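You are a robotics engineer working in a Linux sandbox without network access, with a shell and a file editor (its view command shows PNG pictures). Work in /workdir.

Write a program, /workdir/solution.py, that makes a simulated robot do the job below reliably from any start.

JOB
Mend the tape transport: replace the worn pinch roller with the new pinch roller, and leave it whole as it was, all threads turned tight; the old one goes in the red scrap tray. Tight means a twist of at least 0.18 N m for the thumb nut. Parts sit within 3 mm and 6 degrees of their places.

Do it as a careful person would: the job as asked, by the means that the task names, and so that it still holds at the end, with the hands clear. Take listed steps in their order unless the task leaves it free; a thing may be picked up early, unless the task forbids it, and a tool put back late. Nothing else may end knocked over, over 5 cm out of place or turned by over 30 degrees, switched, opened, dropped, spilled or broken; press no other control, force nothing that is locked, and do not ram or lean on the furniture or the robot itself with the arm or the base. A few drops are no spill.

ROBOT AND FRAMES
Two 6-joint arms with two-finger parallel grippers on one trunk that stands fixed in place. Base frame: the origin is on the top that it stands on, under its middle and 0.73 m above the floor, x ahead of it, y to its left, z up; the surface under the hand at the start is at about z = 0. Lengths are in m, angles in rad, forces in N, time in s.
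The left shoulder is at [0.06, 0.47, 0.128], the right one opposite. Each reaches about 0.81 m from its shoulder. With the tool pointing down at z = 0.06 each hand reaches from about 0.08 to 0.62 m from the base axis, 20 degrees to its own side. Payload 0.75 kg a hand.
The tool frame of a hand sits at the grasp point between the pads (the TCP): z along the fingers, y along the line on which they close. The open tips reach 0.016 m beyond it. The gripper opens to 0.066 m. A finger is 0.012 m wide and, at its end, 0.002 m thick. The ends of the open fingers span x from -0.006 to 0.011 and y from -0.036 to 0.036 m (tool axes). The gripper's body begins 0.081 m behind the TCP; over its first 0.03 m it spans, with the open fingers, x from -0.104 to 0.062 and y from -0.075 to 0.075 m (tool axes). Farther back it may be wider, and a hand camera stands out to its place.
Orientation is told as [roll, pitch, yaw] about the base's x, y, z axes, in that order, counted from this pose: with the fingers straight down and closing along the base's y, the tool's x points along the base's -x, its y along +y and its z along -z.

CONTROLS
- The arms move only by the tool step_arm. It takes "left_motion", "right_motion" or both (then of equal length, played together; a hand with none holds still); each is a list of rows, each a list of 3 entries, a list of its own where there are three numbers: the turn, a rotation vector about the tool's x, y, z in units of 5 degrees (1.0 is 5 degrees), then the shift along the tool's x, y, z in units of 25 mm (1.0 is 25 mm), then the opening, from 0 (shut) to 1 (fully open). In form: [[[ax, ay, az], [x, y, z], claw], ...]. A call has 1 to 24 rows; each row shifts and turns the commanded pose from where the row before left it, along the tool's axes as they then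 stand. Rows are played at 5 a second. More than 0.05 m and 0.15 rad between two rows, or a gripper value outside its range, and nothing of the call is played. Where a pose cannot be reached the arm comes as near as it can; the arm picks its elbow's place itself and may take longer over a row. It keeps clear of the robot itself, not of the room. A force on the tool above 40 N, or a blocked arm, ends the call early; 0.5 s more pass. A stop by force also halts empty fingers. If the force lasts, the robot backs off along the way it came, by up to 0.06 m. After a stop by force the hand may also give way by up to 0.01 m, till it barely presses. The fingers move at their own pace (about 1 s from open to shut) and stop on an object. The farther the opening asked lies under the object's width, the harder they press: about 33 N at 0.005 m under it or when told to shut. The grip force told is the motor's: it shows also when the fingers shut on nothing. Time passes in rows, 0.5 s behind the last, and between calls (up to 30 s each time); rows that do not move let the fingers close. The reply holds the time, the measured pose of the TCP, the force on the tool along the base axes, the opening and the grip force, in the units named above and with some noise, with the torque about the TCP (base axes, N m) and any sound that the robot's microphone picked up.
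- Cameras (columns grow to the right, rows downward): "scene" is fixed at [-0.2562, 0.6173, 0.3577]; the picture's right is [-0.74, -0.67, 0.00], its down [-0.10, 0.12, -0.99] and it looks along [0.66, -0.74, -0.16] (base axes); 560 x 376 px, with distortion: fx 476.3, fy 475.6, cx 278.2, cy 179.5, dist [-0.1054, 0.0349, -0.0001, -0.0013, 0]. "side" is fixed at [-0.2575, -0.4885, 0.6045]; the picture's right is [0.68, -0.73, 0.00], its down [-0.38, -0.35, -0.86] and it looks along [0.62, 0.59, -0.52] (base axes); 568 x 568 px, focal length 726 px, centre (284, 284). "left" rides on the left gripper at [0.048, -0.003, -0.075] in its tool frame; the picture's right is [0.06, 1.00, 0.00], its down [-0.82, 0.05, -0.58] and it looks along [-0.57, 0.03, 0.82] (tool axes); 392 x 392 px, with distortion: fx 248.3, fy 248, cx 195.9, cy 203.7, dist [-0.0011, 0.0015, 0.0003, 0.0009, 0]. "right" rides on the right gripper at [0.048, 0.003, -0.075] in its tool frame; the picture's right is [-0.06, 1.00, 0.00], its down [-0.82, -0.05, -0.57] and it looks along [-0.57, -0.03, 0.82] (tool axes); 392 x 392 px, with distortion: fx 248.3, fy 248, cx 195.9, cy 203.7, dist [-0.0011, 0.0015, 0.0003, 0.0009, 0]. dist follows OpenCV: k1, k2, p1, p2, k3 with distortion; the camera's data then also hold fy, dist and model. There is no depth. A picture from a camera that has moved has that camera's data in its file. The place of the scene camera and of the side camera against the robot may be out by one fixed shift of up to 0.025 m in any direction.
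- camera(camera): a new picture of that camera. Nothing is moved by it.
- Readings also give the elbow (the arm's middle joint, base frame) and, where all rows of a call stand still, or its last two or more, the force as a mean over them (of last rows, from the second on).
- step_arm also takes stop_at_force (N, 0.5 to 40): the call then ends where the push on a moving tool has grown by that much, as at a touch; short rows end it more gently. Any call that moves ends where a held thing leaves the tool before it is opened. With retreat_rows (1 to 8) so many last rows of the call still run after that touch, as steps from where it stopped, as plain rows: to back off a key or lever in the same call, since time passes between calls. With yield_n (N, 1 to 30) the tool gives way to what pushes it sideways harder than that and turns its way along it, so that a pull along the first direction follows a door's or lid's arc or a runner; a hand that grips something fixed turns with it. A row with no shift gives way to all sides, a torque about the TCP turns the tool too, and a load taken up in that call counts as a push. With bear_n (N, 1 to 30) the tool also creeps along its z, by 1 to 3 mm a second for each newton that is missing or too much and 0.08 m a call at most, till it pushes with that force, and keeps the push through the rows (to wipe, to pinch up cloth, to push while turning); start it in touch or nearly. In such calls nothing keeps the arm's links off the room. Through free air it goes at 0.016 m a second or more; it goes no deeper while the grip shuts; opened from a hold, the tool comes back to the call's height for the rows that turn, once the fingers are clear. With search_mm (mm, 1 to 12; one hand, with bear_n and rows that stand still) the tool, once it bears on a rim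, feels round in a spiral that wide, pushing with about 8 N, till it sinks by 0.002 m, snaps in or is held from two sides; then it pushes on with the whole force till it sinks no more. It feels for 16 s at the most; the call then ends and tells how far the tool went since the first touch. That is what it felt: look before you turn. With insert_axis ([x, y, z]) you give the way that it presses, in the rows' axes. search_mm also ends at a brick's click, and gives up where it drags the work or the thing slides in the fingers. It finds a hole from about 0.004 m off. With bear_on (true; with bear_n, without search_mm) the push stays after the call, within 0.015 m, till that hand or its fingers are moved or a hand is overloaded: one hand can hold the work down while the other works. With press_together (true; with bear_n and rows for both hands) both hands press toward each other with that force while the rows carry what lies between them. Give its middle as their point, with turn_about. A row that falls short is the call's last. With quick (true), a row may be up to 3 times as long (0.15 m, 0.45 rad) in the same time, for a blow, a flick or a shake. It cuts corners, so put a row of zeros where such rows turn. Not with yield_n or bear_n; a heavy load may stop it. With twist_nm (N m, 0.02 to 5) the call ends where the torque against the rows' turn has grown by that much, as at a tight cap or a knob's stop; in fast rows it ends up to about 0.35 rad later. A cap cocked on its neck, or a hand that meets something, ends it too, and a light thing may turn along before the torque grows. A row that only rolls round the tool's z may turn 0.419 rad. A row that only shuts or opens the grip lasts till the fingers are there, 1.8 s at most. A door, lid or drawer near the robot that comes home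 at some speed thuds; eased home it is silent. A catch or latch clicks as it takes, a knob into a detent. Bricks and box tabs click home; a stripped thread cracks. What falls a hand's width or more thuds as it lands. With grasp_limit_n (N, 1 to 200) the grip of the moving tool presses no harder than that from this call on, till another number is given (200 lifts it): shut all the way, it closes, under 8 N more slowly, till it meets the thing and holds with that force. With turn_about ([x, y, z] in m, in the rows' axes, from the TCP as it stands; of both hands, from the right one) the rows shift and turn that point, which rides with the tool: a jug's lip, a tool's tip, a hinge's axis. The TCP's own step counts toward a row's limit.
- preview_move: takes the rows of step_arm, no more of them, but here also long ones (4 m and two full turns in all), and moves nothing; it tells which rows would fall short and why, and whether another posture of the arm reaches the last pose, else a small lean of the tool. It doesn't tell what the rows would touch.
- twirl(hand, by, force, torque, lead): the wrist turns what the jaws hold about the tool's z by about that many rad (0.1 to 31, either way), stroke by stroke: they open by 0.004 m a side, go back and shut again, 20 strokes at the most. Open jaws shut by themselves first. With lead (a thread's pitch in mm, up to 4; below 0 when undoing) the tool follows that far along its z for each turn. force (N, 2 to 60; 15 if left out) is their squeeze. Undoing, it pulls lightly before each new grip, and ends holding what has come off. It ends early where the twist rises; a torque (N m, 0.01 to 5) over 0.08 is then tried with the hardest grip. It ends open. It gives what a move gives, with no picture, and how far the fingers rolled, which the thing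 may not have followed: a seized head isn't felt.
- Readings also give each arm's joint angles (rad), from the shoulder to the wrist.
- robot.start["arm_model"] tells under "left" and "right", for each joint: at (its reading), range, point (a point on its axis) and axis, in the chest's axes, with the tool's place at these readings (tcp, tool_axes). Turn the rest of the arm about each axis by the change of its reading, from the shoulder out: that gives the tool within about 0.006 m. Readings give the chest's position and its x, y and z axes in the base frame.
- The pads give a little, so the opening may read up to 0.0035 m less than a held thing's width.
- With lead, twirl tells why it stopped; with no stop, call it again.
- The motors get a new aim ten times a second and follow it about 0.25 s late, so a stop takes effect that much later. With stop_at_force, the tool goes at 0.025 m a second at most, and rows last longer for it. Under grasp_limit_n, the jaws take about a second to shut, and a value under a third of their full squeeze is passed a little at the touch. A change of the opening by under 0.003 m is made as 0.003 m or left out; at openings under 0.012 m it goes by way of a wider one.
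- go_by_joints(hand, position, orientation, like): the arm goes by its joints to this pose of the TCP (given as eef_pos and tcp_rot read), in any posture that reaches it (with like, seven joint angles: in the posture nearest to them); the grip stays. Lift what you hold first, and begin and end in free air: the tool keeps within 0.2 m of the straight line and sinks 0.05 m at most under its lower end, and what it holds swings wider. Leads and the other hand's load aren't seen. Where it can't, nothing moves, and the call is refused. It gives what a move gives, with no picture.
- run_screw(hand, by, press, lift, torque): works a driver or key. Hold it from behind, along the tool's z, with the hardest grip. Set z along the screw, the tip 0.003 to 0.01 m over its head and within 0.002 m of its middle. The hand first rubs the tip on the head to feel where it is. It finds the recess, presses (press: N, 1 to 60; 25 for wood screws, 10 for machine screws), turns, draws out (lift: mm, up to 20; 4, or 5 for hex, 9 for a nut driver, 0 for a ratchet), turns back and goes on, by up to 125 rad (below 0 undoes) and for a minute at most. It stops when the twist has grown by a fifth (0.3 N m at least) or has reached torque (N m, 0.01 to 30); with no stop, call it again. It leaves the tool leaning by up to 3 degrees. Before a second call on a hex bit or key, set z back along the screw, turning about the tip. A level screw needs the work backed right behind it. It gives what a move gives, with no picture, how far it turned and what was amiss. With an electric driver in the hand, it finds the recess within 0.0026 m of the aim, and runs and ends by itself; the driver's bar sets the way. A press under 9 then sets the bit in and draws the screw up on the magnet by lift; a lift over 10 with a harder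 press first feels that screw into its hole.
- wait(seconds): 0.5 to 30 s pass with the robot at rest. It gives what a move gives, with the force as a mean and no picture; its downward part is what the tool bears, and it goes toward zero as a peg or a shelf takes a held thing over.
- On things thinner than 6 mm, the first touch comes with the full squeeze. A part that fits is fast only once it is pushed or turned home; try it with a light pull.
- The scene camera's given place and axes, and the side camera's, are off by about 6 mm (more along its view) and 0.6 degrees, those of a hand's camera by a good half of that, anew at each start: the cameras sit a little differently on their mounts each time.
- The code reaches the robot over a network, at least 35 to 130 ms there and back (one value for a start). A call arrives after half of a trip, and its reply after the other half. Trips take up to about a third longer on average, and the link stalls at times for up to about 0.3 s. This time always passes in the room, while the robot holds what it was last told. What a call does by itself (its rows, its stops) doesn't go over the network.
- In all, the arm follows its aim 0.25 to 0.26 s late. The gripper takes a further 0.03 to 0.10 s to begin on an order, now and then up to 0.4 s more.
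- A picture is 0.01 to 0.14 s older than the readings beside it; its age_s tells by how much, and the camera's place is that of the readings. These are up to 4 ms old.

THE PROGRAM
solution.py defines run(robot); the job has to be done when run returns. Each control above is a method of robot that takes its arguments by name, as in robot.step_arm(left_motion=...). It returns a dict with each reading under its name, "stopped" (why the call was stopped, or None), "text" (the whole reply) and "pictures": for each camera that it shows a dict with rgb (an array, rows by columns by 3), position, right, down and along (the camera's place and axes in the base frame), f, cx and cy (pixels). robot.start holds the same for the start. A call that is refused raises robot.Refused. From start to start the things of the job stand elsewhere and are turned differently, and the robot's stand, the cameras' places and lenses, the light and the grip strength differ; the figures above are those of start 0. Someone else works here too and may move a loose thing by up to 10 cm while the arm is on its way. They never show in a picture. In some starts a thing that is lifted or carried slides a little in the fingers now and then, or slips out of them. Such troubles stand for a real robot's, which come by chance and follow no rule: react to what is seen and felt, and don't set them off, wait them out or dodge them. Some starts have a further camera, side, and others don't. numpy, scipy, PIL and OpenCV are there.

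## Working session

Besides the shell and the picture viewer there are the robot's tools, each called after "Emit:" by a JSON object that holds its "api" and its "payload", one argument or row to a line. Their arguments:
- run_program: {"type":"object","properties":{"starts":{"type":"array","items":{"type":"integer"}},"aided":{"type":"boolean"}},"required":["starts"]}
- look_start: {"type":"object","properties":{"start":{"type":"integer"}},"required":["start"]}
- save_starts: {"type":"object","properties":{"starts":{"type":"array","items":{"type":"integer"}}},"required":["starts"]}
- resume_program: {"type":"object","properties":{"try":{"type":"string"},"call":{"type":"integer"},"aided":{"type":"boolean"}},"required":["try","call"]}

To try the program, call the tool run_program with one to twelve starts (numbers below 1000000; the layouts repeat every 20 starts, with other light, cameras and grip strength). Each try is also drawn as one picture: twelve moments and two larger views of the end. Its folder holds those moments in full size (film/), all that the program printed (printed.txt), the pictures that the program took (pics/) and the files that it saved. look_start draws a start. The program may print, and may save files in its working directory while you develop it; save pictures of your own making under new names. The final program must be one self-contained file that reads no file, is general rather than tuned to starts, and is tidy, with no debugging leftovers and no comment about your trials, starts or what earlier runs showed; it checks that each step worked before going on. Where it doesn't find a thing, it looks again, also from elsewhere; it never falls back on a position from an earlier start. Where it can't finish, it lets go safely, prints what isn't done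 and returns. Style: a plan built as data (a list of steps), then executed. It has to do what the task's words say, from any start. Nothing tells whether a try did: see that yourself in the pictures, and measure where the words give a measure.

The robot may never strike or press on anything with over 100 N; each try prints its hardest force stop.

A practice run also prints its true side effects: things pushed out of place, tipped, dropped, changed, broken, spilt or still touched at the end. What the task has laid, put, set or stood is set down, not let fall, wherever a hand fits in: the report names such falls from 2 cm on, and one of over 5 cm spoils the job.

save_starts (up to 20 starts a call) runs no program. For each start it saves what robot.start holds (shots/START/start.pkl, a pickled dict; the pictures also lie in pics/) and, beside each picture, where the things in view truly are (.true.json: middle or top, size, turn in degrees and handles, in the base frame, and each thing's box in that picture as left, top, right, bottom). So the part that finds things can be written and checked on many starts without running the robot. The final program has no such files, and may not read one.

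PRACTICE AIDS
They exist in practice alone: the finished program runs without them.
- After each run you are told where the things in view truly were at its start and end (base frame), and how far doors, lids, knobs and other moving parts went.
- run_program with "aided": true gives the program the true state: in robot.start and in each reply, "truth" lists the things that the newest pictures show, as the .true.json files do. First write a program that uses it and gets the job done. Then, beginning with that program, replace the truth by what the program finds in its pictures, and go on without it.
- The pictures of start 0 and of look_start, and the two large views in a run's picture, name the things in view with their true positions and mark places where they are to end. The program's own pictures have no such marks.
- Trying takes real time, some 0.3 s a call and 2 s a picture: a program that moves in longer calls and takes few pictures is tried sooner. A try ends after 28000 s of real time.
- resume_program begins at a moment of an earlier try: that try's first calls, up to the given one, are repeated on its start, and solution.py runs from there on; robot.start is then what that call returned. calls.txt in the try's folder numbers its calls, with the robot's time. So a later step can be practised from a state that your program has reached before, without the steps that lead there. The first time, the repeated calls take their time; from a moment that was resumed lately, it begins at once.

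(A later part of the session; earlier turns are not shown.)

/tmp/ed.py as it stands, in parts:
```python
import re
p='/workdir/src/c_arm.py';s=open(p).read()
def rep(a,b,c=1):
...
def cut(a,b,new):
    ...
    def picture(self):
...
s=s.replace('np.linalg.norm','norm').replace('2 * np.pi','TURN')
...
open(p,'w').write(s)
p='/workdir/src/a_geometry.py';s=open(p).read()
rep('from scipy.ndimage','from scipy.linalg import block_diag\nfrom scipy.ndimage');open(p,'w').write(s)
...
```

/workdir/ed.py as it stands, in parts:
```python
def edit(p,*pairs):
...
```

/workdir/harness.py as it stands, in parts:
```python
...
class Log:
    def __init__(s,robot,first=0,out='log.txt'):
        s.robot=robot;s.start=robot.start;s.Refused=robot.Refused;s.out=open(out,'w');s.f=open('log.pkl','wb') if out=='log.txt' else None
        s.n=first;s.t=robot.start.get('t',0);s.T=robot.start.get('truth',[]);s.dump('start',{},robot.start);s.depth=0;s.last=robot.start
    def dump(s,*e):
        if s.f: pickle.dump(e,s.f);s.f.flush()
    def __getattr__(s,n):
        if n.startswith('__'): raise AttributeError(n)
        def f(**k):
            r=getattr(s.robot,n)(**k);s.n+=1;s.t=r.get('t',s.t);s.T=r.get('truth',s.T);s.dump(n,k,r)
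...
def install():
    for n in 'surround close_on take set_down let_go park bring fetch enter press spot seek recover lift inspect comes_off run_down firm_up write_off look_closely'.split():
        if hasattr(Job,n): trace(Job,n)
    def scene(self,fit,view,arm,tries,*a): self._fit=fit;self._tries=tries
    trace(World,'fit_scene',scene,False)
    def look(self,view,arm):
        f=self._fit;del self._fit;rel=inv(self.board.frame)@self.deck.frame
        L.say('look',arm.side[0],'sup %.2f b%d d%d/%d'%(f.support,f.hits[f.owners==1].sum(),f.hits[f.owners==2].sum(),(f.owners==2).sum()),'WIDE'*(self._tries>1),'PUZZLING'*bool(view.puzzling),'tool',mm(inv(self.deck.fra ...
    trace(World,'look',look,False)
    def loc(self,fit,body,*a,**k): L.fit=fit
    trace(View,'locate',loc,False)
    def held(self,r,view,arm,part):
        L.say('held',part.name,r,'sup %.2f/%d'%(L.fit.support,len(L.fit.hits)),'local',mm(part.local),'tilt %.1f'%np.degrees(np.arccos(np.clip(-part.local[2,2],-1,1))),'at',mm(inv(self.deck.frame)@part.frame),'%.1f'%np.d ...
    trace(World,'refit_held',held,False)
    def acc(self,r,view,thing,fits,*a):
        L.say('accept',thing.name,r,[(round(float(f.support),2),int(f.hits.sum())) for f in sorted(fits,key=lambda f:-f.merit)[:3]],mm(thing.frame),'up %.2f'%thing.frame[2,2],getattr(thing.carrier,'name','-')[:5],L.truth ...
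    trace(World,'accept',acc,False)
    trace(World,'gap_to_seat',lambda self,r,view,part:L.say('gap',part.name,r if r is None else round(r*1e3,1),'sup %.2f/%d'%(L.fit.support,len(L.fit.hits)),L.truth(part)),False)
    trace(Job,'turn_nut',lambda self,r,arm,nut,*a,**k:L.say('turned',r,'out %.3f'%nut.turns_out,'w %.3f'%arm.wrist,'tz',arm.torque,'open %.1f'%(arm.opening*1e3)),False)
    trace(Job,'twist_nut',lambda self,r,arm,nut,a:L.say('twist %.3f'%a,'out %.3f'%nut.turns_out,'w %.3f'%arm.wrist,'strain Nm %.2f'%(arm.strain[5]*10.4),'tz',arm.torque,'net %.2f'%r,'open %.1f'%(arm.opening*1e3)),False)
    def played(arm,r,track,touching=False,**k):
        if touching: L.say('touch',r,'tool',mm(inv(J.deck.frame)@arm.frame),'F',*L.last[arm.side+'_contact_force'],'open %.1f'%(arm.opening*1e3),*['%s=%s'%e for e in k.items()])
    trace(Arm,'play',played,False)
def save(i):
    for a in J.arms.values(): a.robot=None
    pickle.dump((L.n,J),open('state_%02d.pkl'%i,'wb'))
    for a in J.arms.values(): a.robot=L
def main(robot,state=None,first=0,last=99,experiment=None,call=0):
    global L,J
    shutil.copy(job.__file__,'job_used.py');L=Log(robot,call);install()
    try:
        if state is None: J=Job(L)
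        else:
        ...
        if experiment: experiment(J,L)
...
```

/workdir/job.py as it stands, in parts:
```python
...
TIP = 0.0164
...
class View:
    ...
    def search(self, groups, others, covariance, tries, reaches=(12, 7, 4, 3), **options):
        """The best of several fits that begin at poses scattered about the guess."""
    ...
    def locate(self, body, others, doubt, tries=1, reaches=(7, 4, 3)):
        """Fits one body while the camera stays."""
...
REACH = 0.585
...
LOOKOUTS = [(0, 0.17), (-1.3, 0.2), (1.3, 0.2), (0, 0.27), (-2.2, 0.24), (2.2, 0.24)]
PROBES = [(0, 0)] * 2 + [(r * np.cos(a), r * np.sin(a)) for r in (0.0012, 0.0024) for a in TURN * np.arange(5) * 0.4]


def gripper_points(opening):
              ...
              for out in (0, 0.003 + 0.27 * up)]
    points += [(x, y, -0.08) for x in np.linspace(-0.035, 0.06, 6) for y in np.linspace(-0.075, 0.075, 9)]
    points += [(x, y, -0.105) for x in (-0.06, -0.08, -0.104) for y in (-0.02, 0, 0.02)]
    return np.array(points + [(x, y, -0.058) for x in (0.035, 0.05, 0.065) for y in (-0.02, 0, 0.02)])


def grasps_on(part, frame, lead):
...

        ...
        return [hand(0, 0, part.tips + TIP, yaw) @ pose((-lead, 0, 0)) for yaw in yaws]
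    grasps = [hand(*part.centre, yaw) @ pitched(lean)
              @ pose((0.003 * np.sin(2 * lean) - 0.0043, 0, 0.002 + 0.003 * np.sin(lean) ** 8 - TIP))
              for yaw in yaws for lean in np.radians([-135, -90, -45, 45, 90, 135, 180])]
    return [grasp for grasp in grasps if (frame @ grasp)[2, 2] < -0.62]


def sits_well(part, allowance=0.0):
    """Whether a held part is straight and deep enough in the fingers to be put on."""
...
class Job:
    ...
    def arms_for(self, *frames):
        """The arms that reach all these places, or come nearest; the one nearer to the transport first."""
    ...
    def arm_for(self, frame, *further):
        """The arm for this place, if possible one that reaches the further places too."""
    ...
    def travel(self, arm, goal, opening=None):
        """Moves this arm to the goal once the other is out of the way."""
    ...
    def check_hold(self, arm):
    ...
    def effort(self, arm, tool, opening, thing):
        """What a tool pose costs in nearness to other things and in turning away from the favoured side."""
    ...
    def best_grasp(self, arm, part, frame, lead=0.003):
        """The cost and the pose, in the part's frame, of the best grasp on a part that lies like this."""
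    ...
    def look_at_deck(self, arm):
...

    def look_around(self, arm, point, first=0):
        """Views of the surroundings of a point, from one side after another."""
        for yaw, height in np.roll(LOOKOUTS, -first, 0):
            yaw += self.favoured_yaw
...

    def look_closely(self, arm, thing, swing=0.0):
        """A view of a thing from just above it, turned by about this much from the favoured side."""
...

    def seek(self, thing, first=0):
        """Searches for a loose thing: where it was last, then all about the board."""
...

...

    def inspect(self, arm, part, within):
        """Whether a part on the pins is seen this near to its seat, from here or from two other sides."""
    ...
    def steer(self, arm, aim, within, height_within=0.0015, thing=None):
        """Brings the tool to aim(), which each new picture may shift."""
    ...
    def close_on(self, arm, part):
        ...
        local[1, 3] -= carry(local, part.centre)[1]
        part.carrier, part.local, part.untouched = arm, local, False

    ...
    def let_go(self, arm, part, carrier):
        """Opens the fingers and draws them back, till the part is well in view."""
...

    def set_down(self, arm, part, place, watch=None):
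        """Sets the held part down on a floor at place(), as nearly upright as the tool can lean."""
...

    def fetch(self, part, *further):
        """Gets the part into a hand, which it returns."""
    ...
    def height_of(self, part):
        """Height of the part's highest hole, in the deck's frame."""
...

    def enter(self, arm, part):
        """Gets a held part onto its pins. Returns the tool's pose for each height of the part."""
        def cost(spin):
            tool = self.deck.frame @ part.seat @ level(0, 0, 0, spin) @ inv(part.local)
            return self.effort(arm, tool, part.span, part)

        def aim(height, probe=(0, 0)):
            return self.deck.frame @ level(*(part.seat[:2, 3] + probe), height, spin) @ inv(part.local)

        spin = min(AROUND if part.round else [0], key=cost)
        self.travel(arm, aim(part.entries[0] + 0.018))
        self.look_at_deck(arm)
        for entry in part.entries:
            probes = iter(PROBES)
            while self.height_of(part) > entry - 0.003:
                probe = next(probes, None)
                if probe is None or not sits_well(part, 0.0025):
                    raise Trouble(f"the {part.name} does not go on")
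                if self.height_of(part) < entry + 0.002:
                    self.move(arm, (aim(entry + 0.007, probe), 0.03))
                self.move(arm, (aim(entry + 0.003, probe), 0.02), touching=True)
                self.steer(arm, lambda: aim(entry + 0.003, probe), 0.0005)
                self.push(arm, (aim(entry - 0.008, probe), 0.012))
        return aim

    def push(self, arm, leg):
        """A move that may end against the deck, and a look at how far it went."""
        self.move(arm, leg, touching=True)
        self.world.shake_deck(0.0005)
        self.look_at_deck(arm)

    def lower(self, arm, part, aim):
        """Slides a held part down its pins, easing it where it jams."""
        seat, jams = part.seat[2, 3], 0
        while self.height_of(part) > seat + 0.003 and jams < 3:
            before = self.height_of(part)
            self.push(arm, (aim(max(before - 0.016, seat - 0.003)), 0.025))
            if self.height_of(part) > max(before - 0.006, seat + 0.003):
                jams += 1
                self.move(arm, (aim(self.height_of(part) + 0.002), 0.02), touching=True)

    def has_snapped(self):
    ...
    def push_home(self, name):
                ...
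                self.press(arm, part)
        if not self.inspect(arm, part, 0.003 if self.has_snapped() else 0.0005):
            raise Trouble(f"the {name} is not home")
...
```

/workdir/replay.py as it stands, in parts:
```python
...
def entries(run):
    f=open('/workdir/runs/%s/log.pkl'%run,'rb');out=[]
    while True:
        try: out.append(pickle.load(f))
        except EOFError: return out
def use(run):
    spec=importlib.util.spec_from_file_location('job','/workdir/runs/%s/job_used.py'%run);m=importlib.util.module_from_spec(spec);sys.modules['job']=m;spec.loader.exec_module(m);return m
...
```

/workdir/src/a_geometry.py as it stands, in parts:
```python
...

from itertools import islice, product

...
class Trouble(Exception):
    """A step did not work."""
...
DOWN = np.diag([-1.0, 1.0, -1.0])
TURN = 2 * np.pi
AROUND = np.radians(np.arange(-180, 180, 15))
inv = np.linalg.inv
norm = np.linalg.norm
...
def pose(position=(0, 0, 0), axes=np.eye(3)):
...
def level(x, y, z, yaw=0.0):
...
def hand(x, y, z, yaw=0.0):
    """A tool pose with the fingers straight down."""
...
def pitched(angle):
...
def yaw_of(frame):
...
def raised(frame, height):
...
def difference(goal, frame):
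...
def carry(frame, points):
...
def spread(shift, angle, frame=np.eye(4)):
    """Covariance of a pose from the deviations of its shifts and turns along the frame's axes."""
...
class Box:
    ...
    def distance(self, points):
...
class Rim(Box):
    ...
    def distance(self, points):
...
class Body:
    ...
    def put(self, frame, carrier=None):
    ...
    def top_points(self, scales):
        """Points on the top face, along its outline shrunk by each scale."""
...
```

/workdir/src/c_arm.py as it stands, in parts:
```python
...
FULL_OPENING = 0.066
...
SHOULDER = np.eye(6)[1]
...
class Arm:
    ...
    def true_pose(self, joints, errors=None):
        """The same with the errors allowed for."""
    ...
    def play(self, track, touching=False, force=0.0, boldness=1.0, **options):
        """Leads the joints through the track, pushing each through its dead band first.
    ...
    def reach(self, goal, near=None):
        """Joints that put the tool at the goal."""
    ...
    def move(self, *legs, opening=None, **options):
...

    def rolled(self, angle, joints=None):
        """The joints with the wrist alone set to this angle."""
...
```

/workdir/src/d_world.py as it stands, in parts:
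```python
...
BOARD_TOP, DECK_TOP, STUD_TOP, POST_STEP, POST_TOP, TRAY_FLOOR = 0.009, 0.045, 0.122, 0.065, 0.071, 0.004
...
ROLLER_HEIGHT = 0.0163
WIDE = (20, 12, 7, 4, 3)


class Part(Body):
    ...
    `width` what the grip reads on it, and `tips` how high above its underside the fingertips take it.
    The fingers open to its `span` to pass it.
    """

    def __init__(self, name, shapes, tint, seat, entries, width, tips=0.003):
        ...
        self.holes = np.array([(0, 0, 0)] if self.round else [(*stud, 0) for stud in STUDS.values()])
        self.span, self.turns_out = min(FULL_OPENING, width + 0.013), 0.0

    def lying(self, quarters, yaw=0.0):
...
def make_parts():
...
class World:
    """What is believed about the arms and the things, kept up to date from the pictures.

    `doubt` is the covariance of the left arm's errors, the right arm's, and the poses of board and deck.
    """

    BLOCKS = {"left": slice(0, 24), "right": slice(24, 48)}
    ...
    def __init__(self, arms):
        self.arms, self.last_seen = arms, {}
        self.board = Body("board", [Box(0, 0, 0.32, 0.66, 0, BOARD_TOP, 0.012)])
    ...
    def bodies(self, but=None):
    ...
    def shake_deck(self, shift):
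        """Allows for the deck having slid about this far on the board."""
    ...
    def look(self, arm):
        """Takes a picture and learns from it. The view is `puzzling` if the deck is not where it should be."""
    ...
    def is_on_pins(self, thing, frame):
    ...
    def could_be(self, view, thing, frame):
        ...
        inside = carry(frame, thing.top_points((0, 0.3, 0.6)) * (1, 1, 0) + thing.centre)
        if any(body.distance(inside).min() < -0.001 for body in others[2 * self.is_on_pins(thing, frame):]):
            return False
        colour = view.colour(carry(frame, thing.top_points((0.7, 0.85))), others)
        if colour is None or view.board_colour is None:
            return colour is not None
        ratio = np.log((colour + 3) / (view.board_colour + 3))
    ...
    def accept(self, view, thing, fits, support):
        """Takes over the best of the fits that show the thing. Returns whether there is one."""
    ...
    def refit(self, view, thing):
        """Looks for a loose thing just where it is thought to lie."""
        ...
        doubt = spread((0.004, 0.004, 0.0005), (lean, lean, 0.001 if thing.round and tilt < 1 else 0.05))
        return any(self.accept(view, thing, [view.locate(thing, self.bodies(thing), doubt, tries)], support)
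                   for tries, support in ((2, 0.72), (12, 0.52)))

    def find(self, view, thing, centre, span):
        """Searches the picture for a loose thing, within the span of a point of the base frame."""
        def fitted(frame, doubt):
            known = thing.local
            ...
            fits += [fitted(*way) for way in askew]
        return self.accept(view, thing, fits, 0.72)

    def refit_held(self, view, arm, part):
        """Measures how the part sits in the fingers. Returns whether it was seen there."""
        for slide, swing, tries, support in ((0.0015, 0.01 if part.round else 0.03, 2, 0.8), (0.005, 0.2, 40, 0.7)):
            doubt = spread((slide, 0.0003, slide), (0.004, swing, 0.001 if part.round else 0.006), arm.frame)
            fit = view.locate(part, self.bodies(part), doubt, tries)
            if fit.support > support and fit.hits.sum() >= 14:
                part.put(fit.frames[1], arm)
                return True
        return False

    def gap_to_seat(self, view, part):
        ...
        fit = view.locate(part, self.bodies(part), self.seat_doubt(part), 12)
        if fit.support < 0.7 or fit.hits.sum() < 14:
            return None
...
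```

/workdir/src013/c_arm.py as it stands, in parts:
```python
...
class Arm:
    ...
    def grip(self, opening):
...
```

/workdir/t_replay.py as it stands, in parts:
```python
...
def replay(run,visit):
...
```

```bash
cd /workdir; rm -rf src014; cp -r src src014; cat > /tmp/e1.py <<'EOF'
import sys;sys.path.insert(0,'/workdir')
from ed import *
edit('c_arm.py',('''    def rolled(self, angle, joints=None):''','''    def dipped(self, depth, joints=None):
        """The joints with the shoulder alone turned so that the tool sinks by this depth."""
        joints = self.joints if joints is None else joints
        return joints - SHOULDER * depth / self.true_pose(joints)[1][2, 1]

    def rolled(self, angle, joints=None):'''))
edit('d_world.py',
('''        self.span, self.turns_out = min(FULL_OPENING, width + 0.013), 0.0
''','''        self.span, self.turns_out, self.gauged = min(FULL_OPENING, width + 0.013), 0.0, False
'''),
('''    The fingers open to its `span` to pass it.
''','''    The fingers open to its `span` to pass it. It is `gauged` once it has been seen in their grip.
'''),
('''    `doubt` is the covariance of the left arm's errors, the right arm's, and the poses of board and deck.
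''','''    `doubt` is the covariance of the left arm's errors, the right arm's, and the poses of board and deck.
    `phantoms` are places where a lost part seemed to lie but was not seen from a second side.
'''),
('self.arms, self.last_seen = arms, {}','self.arms, self.last_seen, self.phantoms = arms, {}, []'),
('''        if any(body.distance(inside).min() < -0.001 for body in others[2 * self.is_on_pins(thing, frame):]):
            return False
''','''        if any(body.distance(inside).min() < -0.001 for body in others[2 * self.is_on_pins(thing, frame):]):
            return False
        if thing.astray and any(norm(inside[0] - phantom) < 0.008 for phantom in self.phantoms):
            return False
'''),
('''        return any(self.accept(view, thing, [view.locate(thing, self.bodies(thing), doubt, tries)], support)
                   for tries, support in ((2, 0.72), (12, 0.52)))
''','''        if self.accept(view, thing, [view.locate(thing, self.bodies(thing), doubt, 2)], 0.72):
            return True
        fit = view.locate(thing, self.bodies(thing), doubt, 12)
        unmoved = norm(difference(fit.frames[1], thing.frame)[:3]) < 0.0015
        return self.accept(view, thing, [fit], 0.66 if thing.astray else 0.4 if unmoved else 0.52)
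'''),
('''    def find(self, view, thing, centre, span):
        """Searches the picture for a loose thing, within the span of a point of the base frame."""
''','''    def sightings(self, view, thing, centre, span):
        """Fits of a loose thing wherever the picture suggests it, within the span of a point of the base frame."""
'''),
('''        return self.accept(view, thing, fits, 0.72)

    def refit_held''','''        return fits

    def find(self, view, thing, centre, span):
        return self.accept(view, thing, self.sightings(view, thing, centre, span), 0.72)

    def refit_held'''),
('''        for slide, swing, tries, support in ((0.0015, 0.01 if part.round else 0.03, 2, 0.8), (0.005, 0.2, 40, 0.7)):
''','''        if part.round and part.gauged:
            across_sight = spread((0.001, 0.0003, 0.0001), 0.002, arm.frame @ pitched(SIGHT))
            fit = view.locate(part, self.bodies(part), across_sight)
            if fit.support > 0.78 and norm(difference(fit.frames[1], part.frame)[:3]) < 0.0004:
                return True
        for slide, swing, tries, support in ((0.0015, 0.01 if part.round else 0.03, 2, 0.8), (0.005, 0.2, 40, 0.6)):
'''),
('''                part.put(fit.frames[1], arm)
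                return True''','''                part.put(fit.frames[1], arm)
                part.gauged = True
                return True'''),
('''        """Measures how the part sits in the fingers. Returns whether it was seen there."""''',
'''        """Measures how the part sits in the fingers. Returns whether it was seen there.

        A small part's depth is seen poorly, so it is measured anew only when the part has shifted in the picture.
        """'''),
('if fit.support < 0.7 or fit.hits.sum() < 14:','if fit.support < 0.58 or fit.hits.sum() < 14:'),
('WIDE = (20, 12, 7, 4, 3)\n','WIDE = (20, 12, 7, 4, 3)\nSIGHT = -0.47\n'),
)
edit('e_job.py',
('for r in (0.0012, 0.0024) for a in TURN * np.arange(5) * 0.4]\n','for r in (0.0008, 0.0016) for a in TURN * np.arange(5) * 0.4]\nLEANS = (-0.82, 0.66)\n'),
('''    points += [(x, y, -0.08) for x in np.linspace(-0.035, 0.06, 6) for y in np.linspace(-0.075, 0.075, 9)]
    points += [(x, y, -0.105) for x in (-0.06, -0.08, -0.104) for y in (-0.02, 0, 0.02)]
    return np.array(points + [(x, y, -0.058) for x in (0.035, 0.05, 0.065) for y in (-0.02, 0, 0.02)])
''','''    points += product(np.linspace(-0.035, 0.062, 10), np.linspace(-0.075, 0.075, 15), [-0.081])
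    points += product(np.linspace(-0.104, -0.045, 7), np.linspace(-0.03, 0.03, 7), [-0.081])
    points += [(x, y, z) for x, z in ((0.035, -0.065), (0.05, -0.06), (0.065, -0.06), (0.078, -0.08))
               for y in np.linspace(-0.021, 0.021, 5)]
    return np.array(points)
'''),
('''    grasps = [hand(*part.centre, yaw) @ pitched(lean)
              @ pose((0.003 * np.sin(2 * lean) - 0.0043, 0, 0.002 + 0.003 * np.sin(lean) ** 8 - TIP))
              for yaw in yaws for lean in np.radians([-135, -90, -45, 45, 90, 135, 180])]
    return [grasp for grasp in grasps if (frame @ grasp)[2, 2] < -0.62]
''','''    return [hand(*part.centre, yaw) @ pitched(lean)
            @ pose((0.003 * np.sin(2 * lean) - 0.0043, 0, 0.002 + 0.003 * np.sin(lean) ** 8 - TIP))
            for yaw in yaws for lean in np.arctan2(up[:2] @ (np.cos(yaw), np.sin(yaw)), up[2]) + np.array([0, *LEANS])]


def way_down(part):
    """The quarter turns by which a held part will lie toppled at best, and the tool's lean for that."""
    lean = np.arctan2(part.local[0, 2], -part.local[2, 2])
    quarters = int(np.sign(lean) * np.ceil((abs(lean) - 1.15) / (np.pi / 2)))
    return quarters, np.clip(lean - quarters * np.pi / 2, *LEANS) * (abs(lean) > 0.3)


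def tool_to_lay(part, place, spin):
    """The tool pose that lays a held part on a floor at this place."""
    quarters, lean = way_down(part)
    across = 0 if part.round else yaw_of(pose(axes=DOWN) @ part.local)
    tool = hand(0, 0, 0, yaw_of(place) + spin - across) @ pitched(lean)
    return pose(carry(place @ part.lying(quarters), part.centre) - carry(tool @ part.local, part.centre)) @ tool
'''),
("part.carrier, part.local, part.untouched = arm, local, False","part.carrier, part.local, part.untouched, part.gauged = arm, local, False, False"),
)
cut('e_job.py','    def seek(self','    def inspect(','''    def search(self, thing, *further):
        """Views, each with the point that it is about: where the thing was last, then all about the board."""
        ahead = 0.07 if thing is self.tray else -0.13
        points = [carry(self.board.frame, (x, y, 0)) for x in (ahead, -ahead) for y in (-0.24, 0.24)]
        for point in [thing.frame[:3, 3]] * (thing.carrier is not None) + points:
            for view in self.look_around(self.arm_for(pose(point), *further), point):
                yield view, point

    def seek(self, thing):
        if not any(self.world.find(view, thing, point, 0.22) for view, point in self.search(thing)):
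            raise Trouble(f"the {thing.name} is not to be found")

    def confirm(self, part, *further):
        """Whether a part that has been sighted is also seen there from close by, and from a second side."""
        arm = self.arm_for(part.frame, *further)
        if not self.world.find(self.look_closely(arm, part), part, part.frame[:3, 3], 0.04):
            return False
        if part.carrier is self.deck or part.untouched:
            return True
        return any(self.world.refit(self.look_closely(arm, part, swing), part) for swing in (1.6, 1.6))

    def spot(self, part, *further):
        """Makes sure, from close by, where a loose part lies."""
        known, believed = (part.carrier, part.local), part.frame[:3, 3]
        view = self.look_closely(self.arm_for(part.frame, *further), part)
        if not part.astray and self.world.refit(view, part):
            return
        part.astray, self.world.phantoms = True, []
        for view, point in chain([(view, believed)], self.search(part, *further)):
            fits = self.world.sightings(view, part, point, 0.16)
            for _ in range(2):
                if not self.world.accept(view, part, fits, 0.7):
                    break
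                sighted = carry(part.frame, part.centre)
                if self.confirm(part, *further):
                    part.astray = False
                    return
                self.world.phantoms.append(sighted)
                part.carrier, part.local = known
        raise Trouble(f"the {part.name} is not to be found")

''')
cut('e_job.py','    def set_down(self','    def fetch(','''    def best_spin(self, arm, part, place):
        """The cost and the best of the tool's turns for laying a held part here, with a toppled one's next grasp."""
        quarters = way_down(part)[0]

        def cost(spin):
            next_grasp = self.best_grasp(arm, part, place @ part.lying(-quarters, spin))[0] if quarters else 0
            return self.effort(arm, tool_to_lay(part, place, spin), part.span, part) + next_grasp

        return min((cost(spin), spin) for spin in (AROUND[::1 + abs(quarters)] if part.round else (0, np.pi)))

    def set_down(self, arm, part, place, watch=None):
        """Sets the held part down on a floor at place(), as nearly upright as the tool can lean."""
        def aim(height):
            return raised(tool_to_lay(part, place(), spin), height)

        _, spin = self.best_spin(arm, part, place())
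        hover = 0.03 if watch else 0.014
        self.travel(arm, aim(hover))
        self.steer(arm, lambda: aim(hover), 0.002, 0.004, watch)
        self.move(arm, (aim(0.005), 0.04), (aim(-0.001), 0.02), touching=True)
        quarters, lean = way_down(part)
        lying = place() @ part.lying(-quarters, spin)
        lying[:2, 3] += (carry(part.frame, part.centre) - carry(lying, part.centre))[:2]
        self.let_go(arm, part, self.board)
        part.put(lying, self.board)
        if lean or not self.world.refit(self.look(arm), part):
            part.astray = True
            self.spot(part)

    def free_places(self, part, arms):
        """Places on the board, in its frame, with what they cost in crowding and in reach for these arms."""
        if part.round:
            places = [level(x, y, BOARD_TOP) for x in (-0.128, 0.12) for y in np.linspace(-0.3, 0.3, 61)]
        else:
            places = [level(0.015, side * y, BOARD_TOP, np.pi / 2) for side in (-1, 1) for y in (0.285, 0.19)]
        others = [body for body in self.world.bodies(part)[1:] if body.carrier is not part]

        def cost(place):
            frame = self.board.frame @ place
            points = carry(frame, part.top_points((0.5, 1)) * (1, 1, 0.5))
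            gaps = [body.distance(points).min() for body in others]
            crowding = sum(max(0, (0.03 if body.round else 0.018) - gap) for body, gap in zip(others, gaps))
            stretch = max(arm.stretch(frame) for arm in arms)
            shared = len(self.arms_for(frame)) > len(arms)
            awkward = 100 * (stretch > REACH) + 5 * (stretch < 0.25) + abs(stretch - 0.31)
            return 1000 * crowding + awkward + 0.5 * shared + 2 * (place[0, 3] > 0.1)

        return sorted(((cost(place), place) for place in places), key=lambda pair: pair[0])

    def park(self, arm, part, *other_arms):
        """Sets a held part down on the board, within reach of the other arms too. A leaning tool needs more room."""
        places = self.free_places(part, {arm, *other_arms})
        places = places[:48:4] if any(way_down(part)) else places[:1]
        _, place = min(places, key=lambda pair: pair[0] + self.best_spin(arm, part, self.board.frame @ pair[1])[0])
        self.set_down(arm, part, lambda: self.board.frame @ place)

''')
cut('e_job.py','    def enter(self','    def push(self','''    def enter(self, arm, part):
        """Gets a held part onto its pins. Returns the tool's pose for each height of the part.

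        It is poised on the arc on which the shoulder alone lowers it, so that no other joint can lead it astray.
        """
        def cost(spin):
            tool = self.deck.frame @ part.seat @ level(0, 0, 0, spin) @ inv(part.local)
            return self.effort(arm, tool, part.span, part)

        def aim(height, probe=(0, 0)):
            return self.deck.frame @ level(*(part.seat[:2, 3] + probe), height, spin) @ inv(part.local)

        def poised(probe):
            height = np.clip(self.height_of(part), top + 0.003, top + 0.007)
            return arm.true_pose(arm.dipped(entry - height, arm.reach(aim(entry, probe))))[0]

        top, entry = part.entries[0], part.entries[-1]
        spin = min(AROUND if part.round else [0], key=cost)
        self.travel(arm, aim(top + 0.018))
        self.look_at_deck(arm)
        self.move(arm, (poised((0, 0)), 0.025), touching=True)
        for probe in PROBES:
            self.steer(arm, lambda: poised(probe), 0.0003 if part.round else 0.0005, 0.002)
            for _ in range(2):
                self.dip(arm, self.height_of(part) - entry + 0.006)
                self.look_at_deck(arm)
                if self.height_of(part) < entry - 0.003:
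                    return aim
                if min(abs(self.height_of(part) - step) for step in part.entries) < 0.001:
                    break
            self.dip(arm, self.height_of(part) - top - 0.007)
            if not sits_well(part, 0.0025):
                break
        raise Trouble(f"the {part.name} does not go on")

    def dip(self, arm, depth):
        """Lowers the hand slowly by the shoulder alone; a depth below zero raises it."""
        count = int(abs(depth) / 0.003) + 1
        arm.play([arm.dipped(depth * min(1, step / count)) for step in range(1, count + 2)], touching=True)
        self.check_hold(arm)
        self.world.shake_deck(0.0005)

''')
edit('e_job.py',
('''    def push(self, arm, leg):
        """A move that may end against the deck, and a look at how far it went."""
        self.move(arm, leg, touching=True)
        self.world.shake_deck(0.0005)
        self.look_at_deck(arm)

''',''),
('''            self.push(arm, (aim(max(before - 0.016, seat - 0.003)), 0.025))
''','''            self.move(arm, (aim(max(before - 0.016, seat - 0.003)), 0.025), touching=True)
            self.world.shake_deck(0.0005)
            self.look_at_deck(arm)
'''),
('''        if not self.inspect(arm, part, 0.003 if self.has_snapped() else 0.0005):''','''        if not (self.has_snapped() or self.inspect(arm, part, 0.0005)):'''),
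('''    def look_around(self, arm, point, first=0):''','''    def look_around(self, arm, point):'''),
('in np.roll(LOOKOUTS, -first, 0):','in LOOKOUTS:'),
)
edit('a_geometry.py',('from itertools import islice, product','from itertools import chain, islice, product'))
edit('/workdir/harness.py',
("s.f=open('log.pkl','wb') if out=='log.txt' else None","s.f=open('log_00.pkl','wb') if out=='log.txt' else None;s.k=0"),
("        if s.f: pickle.dump(e,s.f);s.f.flush()\n","""        if s.f:
            pickle.dump(e,s.f);s.f.flush()
            if s.f.tell()>30e6: s.k+=1;s.f=open('log_%02d.pkl'%s.k,'wb')
"""),
("write_off look_closely'","write_off look_closely confirm dip'"),
("            for a in J.arms.values(): a.robot=L\n        if exp","            for a in J.arms.values(): a.robot=L\n            upgrade(J)\n        if exp"),
("def main(robot","""def upgrade(J):
    for n,p in make_parts().items():
        q=J.parts[n]
        for k,v in vars(p).items():
            if k in('shapes','tint','entries','width','tips','span','face','centre') or not hasattr(q,k): setattr(q,k,v)
    for k,v in vars(World(J.arms)).items():
        if not hasattr(J.world,k): setattr(J.world,k,v)
def main(robot"""))
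edit('/workdir/replay.py',("""    f=open('/workdir/runs/%s/log.pkl'%run,'rb');out=[]
    while True:
        try: out.append(pickle.load(f))
        except EOFError: return out
""","""    import glob;out=[]
    for n in sorted(glob.glob('/workdir/runs/%s/log*.pkl'%run)):
        f=open(n,'rb')
        while True:
            try: out.append(pickle.load(f))
            except EOFError: break
    return out
"""))
EOF
python3 /tmp/e1.py && sh build.sh; cat build.sh; wc -l job.py; cat /tmp/t.sh; sed -n 1,200p sim.py | cut -c1-220 | tail -40
```

```text
cat /workdir/src/[a-z]_*.py > /workdir/job.py
1842 job.py
# layout step part tumble
cp /tmp/sim$1_$2.pkl /tmp/sim9$1_$2.pkl
timeout 200 python3 - <<PY
import sys;sys.argv=['x']
from sim import *
import __main__,sim
__main__.Sim=Sim
S,J=pickle.load(open('/tmp/sim$1_$2.pkl','rb'))
p=S.W.parts['$3'];c=carry(p.frame,p.centre)
p.put(level(c[0]+$5,c[1]+$6,S.W.floor_under(p,c+($5,$6,0)))@p.lying($4,.7),S.W.board)
import harness as H;H.L=H.Log(S,0,"/tmp/l$2.txt");H.J=J;H.install();[setattr(a,"robot",H.L) for a in J.arms.values()];t=S.t;print(J.attempt(*PLAN[$2]),S.t-t,'up',p.frame[2,2],p.frame[:3,3])
PY
            f=a.forward(a.joints)[0];r[h+'_eef_pos']=f[:3,3];r[h+'_tcp_rot']=Rotation.from_matrix(f[:3,:3]@DOWN).as_euler('xyz')
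            r[h+'_joint angles']=np.insert(a.joints,2,0);r[h+'_gripper_width']=a.opening;r[h+'_torque']=[0,0,round(a.tz+s.rng.normal(0,.045),2)]
            if s.snap: r['text']='heard: a snap';s.snap=False
        r['t']=s.t;s.r=r;return r
    def camera(s,camera):
        a=s.A[camera];p=dict(s.start['pictures'][camera]);c=a.forward(a.joints)[0]@a.mount;s.calls+=1;s.pics+=1;s.t+=.15
        p.update(position=c[:3,3],right=c[:3,0],down=c[:3,1],along=c[:3,2]);v=View(p);v.camera=a.frame@a.mount
        im=np.zeros((784,784,3),np.uint8)+np.uint8((40,80,60));S=[]
        for b in s.W.bodies():
            col=np.array(COL.get(b.name) or np.array(COL['board'])*np.exp((b.tint[0],0,b.tint[1]))*{'cover':1.1,'cap':.8,'shield':.45}.get(b.name,.25 if 'roller' in b.name else .5))
            for i,sh in enumerate(b.shapes):
                if isinstance(sh,Rim): continue
                if isinstance(sh,Disc): an=np.linspace(0,TURN,40);u=np.c_[np.cos(an),np.sin(an)];xy=sh.middle+sh.radius*u;foot=sh.foot
                else:
                    co=np.array([sh.low[:2],(sh.low[0],sh.high[1]),sh.high[:2],(sh.high[0],sh.low[1]),sh.low[:2]]);xy=np.vstack([np.linspace(co[j],co[j+1],30) for j in range(4)]);foot=sh.low[2]
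                P=lambda xy,z:carry(b.frame,np.c_[xy,np.full(len(xy),z)])
                k=1 if i==0 else 1.3 if b is s.W.tray else 2 if b is s.W.deck else .75
                near=sh.top if carry(inv(b.frame),v.camera[:3,3])[2]>foot or b is s.W.deck else foot
                key=P(xy,near)[:,2].mean()-(.02 if b is s.W.deck and i==0 else 0)
                if abs(b.frame[2,2])<.5: key=carry(b.frame,b.centre)[2]-.01*norm(P(xy,near).mean(0)-v.camera[:3,3])
                S.append((key,[(np.vstack([P(xy,foot),P(xy,sh.top)]),col*k*.55),(P(xy,near),col*k)]+[(P(sh.middle+r*u,near),col*(2.2 if col.mean()<60 else .3)) for r in getattr(sh,'rings',())]))
        for _,polys in sorted(S,key=lambda e:e[0]):
            for pts,col in polys:
                q=carry(inv(v.camera),pts);q=q[q[:,2]>.012]
                if len(q)>2: cv2.fillConvexPoly(im,cv2.convexHull(np.round(((v.centre+v.focal*q[:,:2]/q[:,2:])*2+.5)*16).astype(np.int32)),np.clip(col,0,255).tolist(),8,4)
        p['rgb']=np.clip(cv2.resize(im,(392,392),interpolation=cv2.INTER_AREA)+s.rng.normal(0,2,(392,392,3)),0,255).astype(np.uint8);p['dist']=np.zeros(5)
        s.pic=p['rgb'];return {'pictures':{camera:p}}
def nofingers(self,view): self.mount=self.told_mount.copy()
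Arm.find_fingers=nofingers
if __name__=='__main__':
    np.set_printoptions(precision=3,suppress=True,linewidth=200)
    n=int(sys.argv[1]);first=int(sys.argv[2]) if len(sys.argv)>2 else 0
    if first: S,J=pickle.load(open('/tmp/sim%d_%d.pkl'%(n,first),'rb'))
    else: S=Sim(n);J=Job(S)
    for e in sys.argv[3:]: exec(e)
    for i,step in list(enumerate(PLAN))[first:]:
        pickle.dump((S,J),open('/tmp/sim%d_%d.pkl'%(n,i),'wb'));t,c,p,w=S.t,S.calls,S.pics,time.time()
        ok=J.attempt(*step);print(i,step[0].__name__,*step[1:],ok,'t %.0f calls %d pics %d cpu %.0f'%(S.t-t,S.calls-c,S.pics-p,time.time()-w),flush=True)
        if not ok: cv2.imwrite('v/a.png',S.pic[::-1,::-1,::-1]);break
    print(S.t,S.calls,S.pics,S.turns,S.torque,S.cap_fast)
```

```bash
cd /workdir; export OMP_NUM_THREADS=1; (timeout 500 python3 sim.py 0 > /tmp/s0.txt 2>&1 &); timeout 500 python3 sim.py 5 > /tmp/s5.txt 2>&1; sleep 5; paste <(cut -c1-75 /tmp/s0.txt) <(cut -c1-75 /tmp/s5.txt | sed 's/.*\(True\|False\)/\1/'); cp /tmp/t.sh t.sh
```

```text
0 find_transport True t 19 calls 11 pics 5 cpu 6	True t 24 calls 12 pics 5 cpu 7
1 find_loose scrap tray True t 7 calls 3 pics 1 cpu 1	True t 8 calls 3 pics 1 cpu 2
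2 find_loose new roller True t 3 calls 2 pics 1 cpu 1	True t 12 calls 4 pics 1 cpu 1
   sim t=41 took left nut [ 0.1  0.  19.5]	   sim t=57 took left nut [ 0.3  0.  19.6]
3 unscrew left nut True t 74 calls 31 pics 10 cpu 3	True t 73 calls 31 pics 10 cpu 4
   sim t=112 left left nut fall -0.0 mm off pin 136.4 [0.208 0.221 0.009]	   sim t=129 left left nut fall 0.0 mm off pin 138.6 [0.207 0.22  0.009]
   sim t=112 lies left nut 0	   sim t=129 lies left nut 0
4 lay_aside left nut True t 12 calls 7 pics 2 cpu 1	True t 14 calls 7 pics 2 cpu 1
   sim t=129 took right nut [ 0.1 -0.  19.7]	   sim t=144 took right nut [ 0.1  0.  19.6]
5 unscrew right nut True t 76 calls 31 pics 10 cpu 3	   sim t=203 left right nut fall 0.6 mm off pin 0.7 [0.335 0.107 0.118]
   sim t=203 left right nut fall -0.0 mm off pin 167.6 [0.207 0.28  0.009]	   sim t=207 took right nut [-0.2  0.  20. ]
   sim t=203 lies right nut 0	True t 84 calls 34 pics 11 cpu 3
6 lay_aside right nut True t 15 calls 7 pics 2 cpu 1	   sim t=225 left right nut fall 0.0 mm off pin 128.5 [0.207 0.28  0.009]
   sim t=215 took cover [ 2.5 -0.  19.8]	   sim t=225 lies right nut 0
   sim t=231 left cover fall 0.0 mm off pin 225.1 [0.35  0.375 0.009]	True t 12 calls 7 pics 2 cpu 1
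   sim t=231 lies cover 0	   sim t=236 took cover [ 2.6  0.  19.7]
7 lay_aside cover True t 28 calls 18 pics 5 cpu 1	   sim t=251 left cover fall 0.0 mm off pin 225.2 [0.35  0.475 0.009]
   sim t=241 took left spacer [ 2.4 -0.  20.1]	   sim t=251 lies cover 0
   sim t=255 left left spacer fall 0.0 mm off pin 128.5 [0.207 0.16  0.009]	True t 25 calls 17 pics 5 cpu 1
   sim t=255 lies left spacer 0	   sim t=261 took left spacer [ 2.4 -0.  20. ]
8 lay_aside left spacer True t 24 calls 16 pics 5 cpu 1	   sim t=274 left left spacer fall 0.0 mm off pin 138.0 [0.207 0.16  0.009]
   sim t=268 took right spacer [ 3.   0.  19.8]	   sim t=274 lies left spacer 0
   sim t=284 left right spacer fall 0.0 mm off pin 141.7 [0.207 0.11  0.009	True t 24 calls 16 pics 5 cpu 1
   sim t=284 lies right spacer 0	   sim t=285 took right spacer [ 2.7  0.  19.7]
9 lay_aside right spacer True t 29 calls 18 pics 5 cpu 2	   sim t=298 left right spacer fall 0.0 mm off pin 127.7 [0.207 0.11  0.009
   sim t=296 took shield [ 3.1 -0.  23.2]	   sim t=298 lies right spacer 0
   sim t=312 left shield fall 0.0 mm off pin 145.1 [0.35  0.28  0.009]	True t 24 calls 16 pics 5 cpu 2
   sim t=312 lies shield 0	   sim t=310 took shield [ 2.9  0.  23.2]
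10 lay_aside shield True t 28 calls 18 pics 5 cpu 1	   sim t=326 left shield fall 0.0 mm off pin 145.1 [0.35  0.38  0.009]
   sim t=324 took worn roller [ 3.9 -0.  19.7]	   sim t=326 lies shield 0
   sim t=342 left worn roller fall 0.0 mm off pin 130.0 [ 0.207 -0.     0.0	True t 28 calls 18 pics 5 cpu 2
   sim t=342 lies worn roller 0	   sim t=337 took worn roller [ 3.8 -0.  19.7]
11 pull_off worn roller cap True t 32 calls 24 pics 6 cpu 2	   sim t=358 left worn roller fall 0.0 mm off pin 190.1 [0.207 0.01  0.009]
   sim t=359 took new roller [ 2.7 -0.  19.8]	   sim t=358 lies worn roller 0
   sim t=368 left new roller fall 0.0 mm off pin 174.7 [ 0.207 -0.07   0.00	True t 34 calls 26 pics 6 cpu 2
   sim t=368 lies new roller 0	   sim t=368 took new roller [ 2.9  0.  19.9]
   sim t=386 took new roller [ 2.9  0.  19.8]	   sim t=387 left new roller fall -0.0 mm off pin 0.8 [0.321 0.161 0.048]
   sim t=404 left new roller fall 0.0 mm off pin 0.6 [0.321 0.062 0.048]	True t 28 calls 21 pics 9 cpu 2
12 put_on new roller True t 60 calls 40 pics 15 cpu 4	   sim t=399 took cap [ 2.9  0.  19.4]
   sim t=415 took cap [ 2.9  0.  19.3]	   sim t=417 left cap fall 0.0 mm off pin 0.4 [0.321 0.162 0.066]
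   sim t=430 left cap fall -0.0 mm off pin 0.1 [0.321 0.062 0.066]	True t 30 calls 24 pics 8 cpu 2
13 put_on cap True t 27 calls 22 pics 9 cpu 2	True t 10 calls 9 pics 2 cpu 0
14 push_home cap True t 10 calls 9 pics 2 cpu 0	   sim t=442 took worn roller [ 2.8 -0.  19.8]
   sim t=457 took worn roller [ 2.9  0.  19.8]	   sim t=455 left worn roller fall 0.0 mm off pin 260.8 [ 0.43  -0.075  0.0
   sim t=471 left worn roller fall 0.0 mm off pin 260.8 [ 0.43  -0.175  0.0	   sim t=455 lies worn roller 0
   sim t=471 lies worn roller 0	True t 27 calls 18 pics 7 cpu 1
15 scrap worn roller True t 30 calls 18 pics 7 cpu 2	   sim t=470 took shield [ 2.9  0.  23.3]
   sim t=484 took shield [ 2.9  0.  23.3]	   sim t=488 left shield fall 2.5 mm off pin 0.3 [0.335 0.19  0.084]
   sim t=504 left shield fall -0.0 mm off pin 0.1 [0.335 0.09  0.081]	True t 33 calls 24 pics 10 cpu 2
16 put_on shield True t 33 calls 26 pics 11 cpu 3	   sim t=500 took right spacer [ 2.9  0.  19.8]
   sim t=516 took right spacer [ 3.1  0.  19.8]	   sim t=516 left right spacer fall 0.0 mm off pin 0.1 [0.335 0.108 0.085]
   sim t=535 left right spacer fall -0.0 mm off pin 0.3 [0.335 0.008 0.085]	True t 29 calls 22 pics 10 cpu 2
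17 put_on right spacer True t 31 calls 23 pics 10 cpu 2	   sim t=528 took left spacer [ 3.   0.  19.7]
   sim t=549 took left spacer [ 3.1 -0.  19.7]	   sim t=546 left left spacer fall -0.0 mm off pin 0.3 [0.335 0.272 0.085]
   sim t=565 left left spacer fall -0.0 mm off pin 0.3 [0.335 0.172 0.085]	True t 30 calls 24 pics 10 cpu 3
18 put_on left spacer True t 30 calls 23 pics 10 cpu 4	   sim t=557 took cover [ 2.2  0.  19.8]
   sim t=576 took cover [ 2.   0.  19.9]	   sim t=573 left cover fall 0.9 mm off pin 0.3 [0.335 0.19  0.1  ]
   sim t=593 left cover fall 0.9 mm off pin 0.4 [0.335 0.09  0.1  ]	True t 27 calls 21 pics 9 cpu 2
19 put_on cover True t 28 calls 21 pics 9 cpu 2	   sim t=585 took right nut [ 3.   0.  19.9]
   sim t=606 took right nut [ 2.9 -0.  19.8]	   sim t=600 left right nut fall 0.0 mm off pin 0.2 [0.335 0.108 0.117]
   sim t=624 left right nut fall -0.0 mm off pin 0.2 [0.335 0.008 0.117]	   sim t=603 took right nut [-0.   0.  16.7]
   sim t=626 took right nut [ 0.   0.  16.7]	True t 44 calls 25 pics 9 cpu 2
20 start_nut right nut True t 47 calls 26 pics 9 cpu 3	   sim t=707 left right nut fall 0.0 mm off pin 0.2 [0.335 0.108 0.111]
   sim t=727 left right nut fall 0.0 mm off pin 0.4 [0.335 0.008 0.111]	   sim t=710 took right nut [ 2.8 -0.1 19.6]
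   sim t=729 took right nut [ 2.8 -0.1 19.6]	   sim t=719 left right nut fall -0.0 mm off pin 0.0 [0.335 0.108 0.111]
   sim t=739 left right nut fall -0.0 mm off pin 0.1 [0.335 0.008 0.111]	True t 103 calls 54 pics 7 cpu 2
21 tighten right nut True t 99 calls 52 pics 7 cpu 3	   sim t=734 took left nut [ 2.8 -0.  19.8]
   sim t=754 took left nut [ 2.9 -0.  19.8]	   sim t=749 left left nut fall 0.0 mm off pin 0.2 [0.335 0.272 0.117]
   sim t=769 left left nut fall -0.0 mm off pin 0.2 [0.335 0.172 0.117]	   sim t=752 took left nut [ 0.3  0.  16.7]
   sim t=771 took left nut [ 0.2  0.  16.7]	True t 46 calls 28 pics 9 cpu 2
22 start_nut left nut True t 46 calls 27 pics 9 cpu 2	   sim t=854 left left nut fall -0.0 mm off pin 0.4 [0.335 0.272 0.111]
   sim t=872 left left nut fall 0.0 mm off pin 0.4 [0.335 0.172 0.111]	   sim t=857 took left nut [ 2.9 -0.  19.6]
   sim t=875 took left nut [ 2.7 -0.1 19.5]	   sim t=864 left left nut fall -0.0 mm off pin 0.2 [0.335 0.272 0.111]
   sim t=886 left left nut fall -0.0 mm off pin 0.1 [0.335 0.172 0.111]	True t 98 calls 51 pics 7 cpu 2
23 tighten left nut True t 101 calls 53 pics 7 cpu 2	True t 4 calls 1 pics 0 cpu 0
24 clear_hands True t 4 calls 1 pics 0 cpu 0	869.4500000000351 513 155 {'left nut': np.float64(-0.017044101411569933), '
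891.8000000000386 527 162 {'left nut': np.float64(-0.016629925074867925), '	
```

```bash
cd /workdir; export OMP_NUM_THREADS=1; f() { echo "== $*"; sh t.sh $* 2>&1 | grep -v "left .* fall" | cut -c1-110 | tr '\n' ';' | sed 's/   sim t=[0-9]* //g'; echo; }; (f 0 13 cap 2 -0.05 -0.01; f 0 17 "right\ spacer" 1 0 0.02 ) > /tmp/r1.txt & (f 5 13 cap 1 -0.02 -0.04; ) > /tmp/r2.txt; wait; cat /tmp/r1.txt /tmp/r2.txt; time (sh t.sh 0 22 "left nut" 2 -0.004 0.043 2>&1 | grep -v "left .* fall" | cut -c1-110)
```

```text
== 0 13 cap 2 -0.05 -0.01
took cap [ 4.2 -0.  10. ];lies cap 2;took cap [ 3.6 -0.  12. ];lies cap 1;took cap [-2.1 -0.1 18.3];lies cap 0;took cap [ 2.6  0.  20. ];True 162.050000000005 up 1.0 [0.3 0.1 0.1];
== 0 17 right\ spacer 1 0 0.02
  File "<stdin>", line 6;    p=S.W.parts['right\'];c=carry(p.frame,p.centre);                ^;SyntaxError: unterminated string literal (detected at line 6); perhaps you escaped the end quote?;
== 5 13 cap 1 -0.02 -0.04
took cap [-2.1  0.  18.3];lies cap 0;took cap [ 2.5  0.  20. ];True 82.69999999999703 up 1.0 [0.3 0.2 0.1];
   sim t=766 took left nut [0.3 0.  8.3]
   sim t=781 lies left nut 1
   sim t=812 took left nut [-5.3 -0.  21.7]
   sim t=828 lies left nut 0
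   sim t=848 took left nut [ 2.9 -0.  20. ]
   sim t=865 took left nut [ 0.1  0.  16.7]
True 139.15000000002362 up 0.9999425707590911 [0.3 0.2 0.1]
real	0m44.013s
user	0m43.592s
sys	0m0.492s
```

```bash
cd /workdir; cat > an_slide.py <<'EOF'
import re,sys,glob,numpy as np
for d in sorted(glob.glob('runs/%s_start*'%sys.argv[1]),key=lambda d:int(d.split('start')[1])):
    last=None;out=[]
    for l in open(d+'/log.txt'):
        if 'close_on' in l: last=None
        if 'slipped out' in l: out.append(l.split()[0]+' OUT '+' '.join(l.split()[4:6]))
        m=re.search(r'^(c\d+).*held (.*) (True|False) sup.*local \[(.*?)\] tilt (\S+) at \[(.*?)\]',l)
        if m:
            v=np.array(m.group(4).split(),float);z=float(m.group(6).split()[2]);n=m.group(2)
            if last is None:
                if v[2]>(26 if n=='shield' else 22.8): out.append('%s %s first z=%.1f'%(m.group(1),n,v[2]))
            elif v[2]-last[0][2]>1.8: out.append('%s %s +%.1f (z %d->%d)'%(m.group(1),n,v[2]-last[0][2],last[1],z))
            last=v,z
    print(d[5:],'; '.join(out))
EOF
python3 an_slide.py 013; python3 an_slide.py 014
```

```text
013_start0 
013_start2 
013_start3 
013_start5 
013_start7 c76 left nut +2.7 (z 134->21); c495 shield +5.3 (z 34->123); c650 OUT right nut; c808 OUT left nut
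013_start8 c131 right nut +3.6 (z 19->135)
013_start11 
013_start13 
013_start16 
013_start18 c232 shield +7.3 (z 129->15)
014_start4 c133 right nut +2.2 (z 21->133); c681 OUT left nut
014_start5 c139 right nut +2.8 (z 21->135)
014_start7 c317 new roller +4.3 (z 30->81); c574 cover +5.6 (z 33->135); c703 OUT left nut
014_start9 c142 right nut +2.3 (z 24->131); c532 cap +1.8 (z 72->161)
014_start10 
014_start11 
014_start12 
014_start13 
014_start14 c222 right spacer first z=22.9; c550 cover +6.1 (z 33->131)
014_start15 c527 cover +2.5 (z 33->134); c529 cover +2.7 (z 134->122)
014_start16 
014_start19 c149 right nut +5.4 (z 23->128); c486 cover +5.4 (z 31->136)
```

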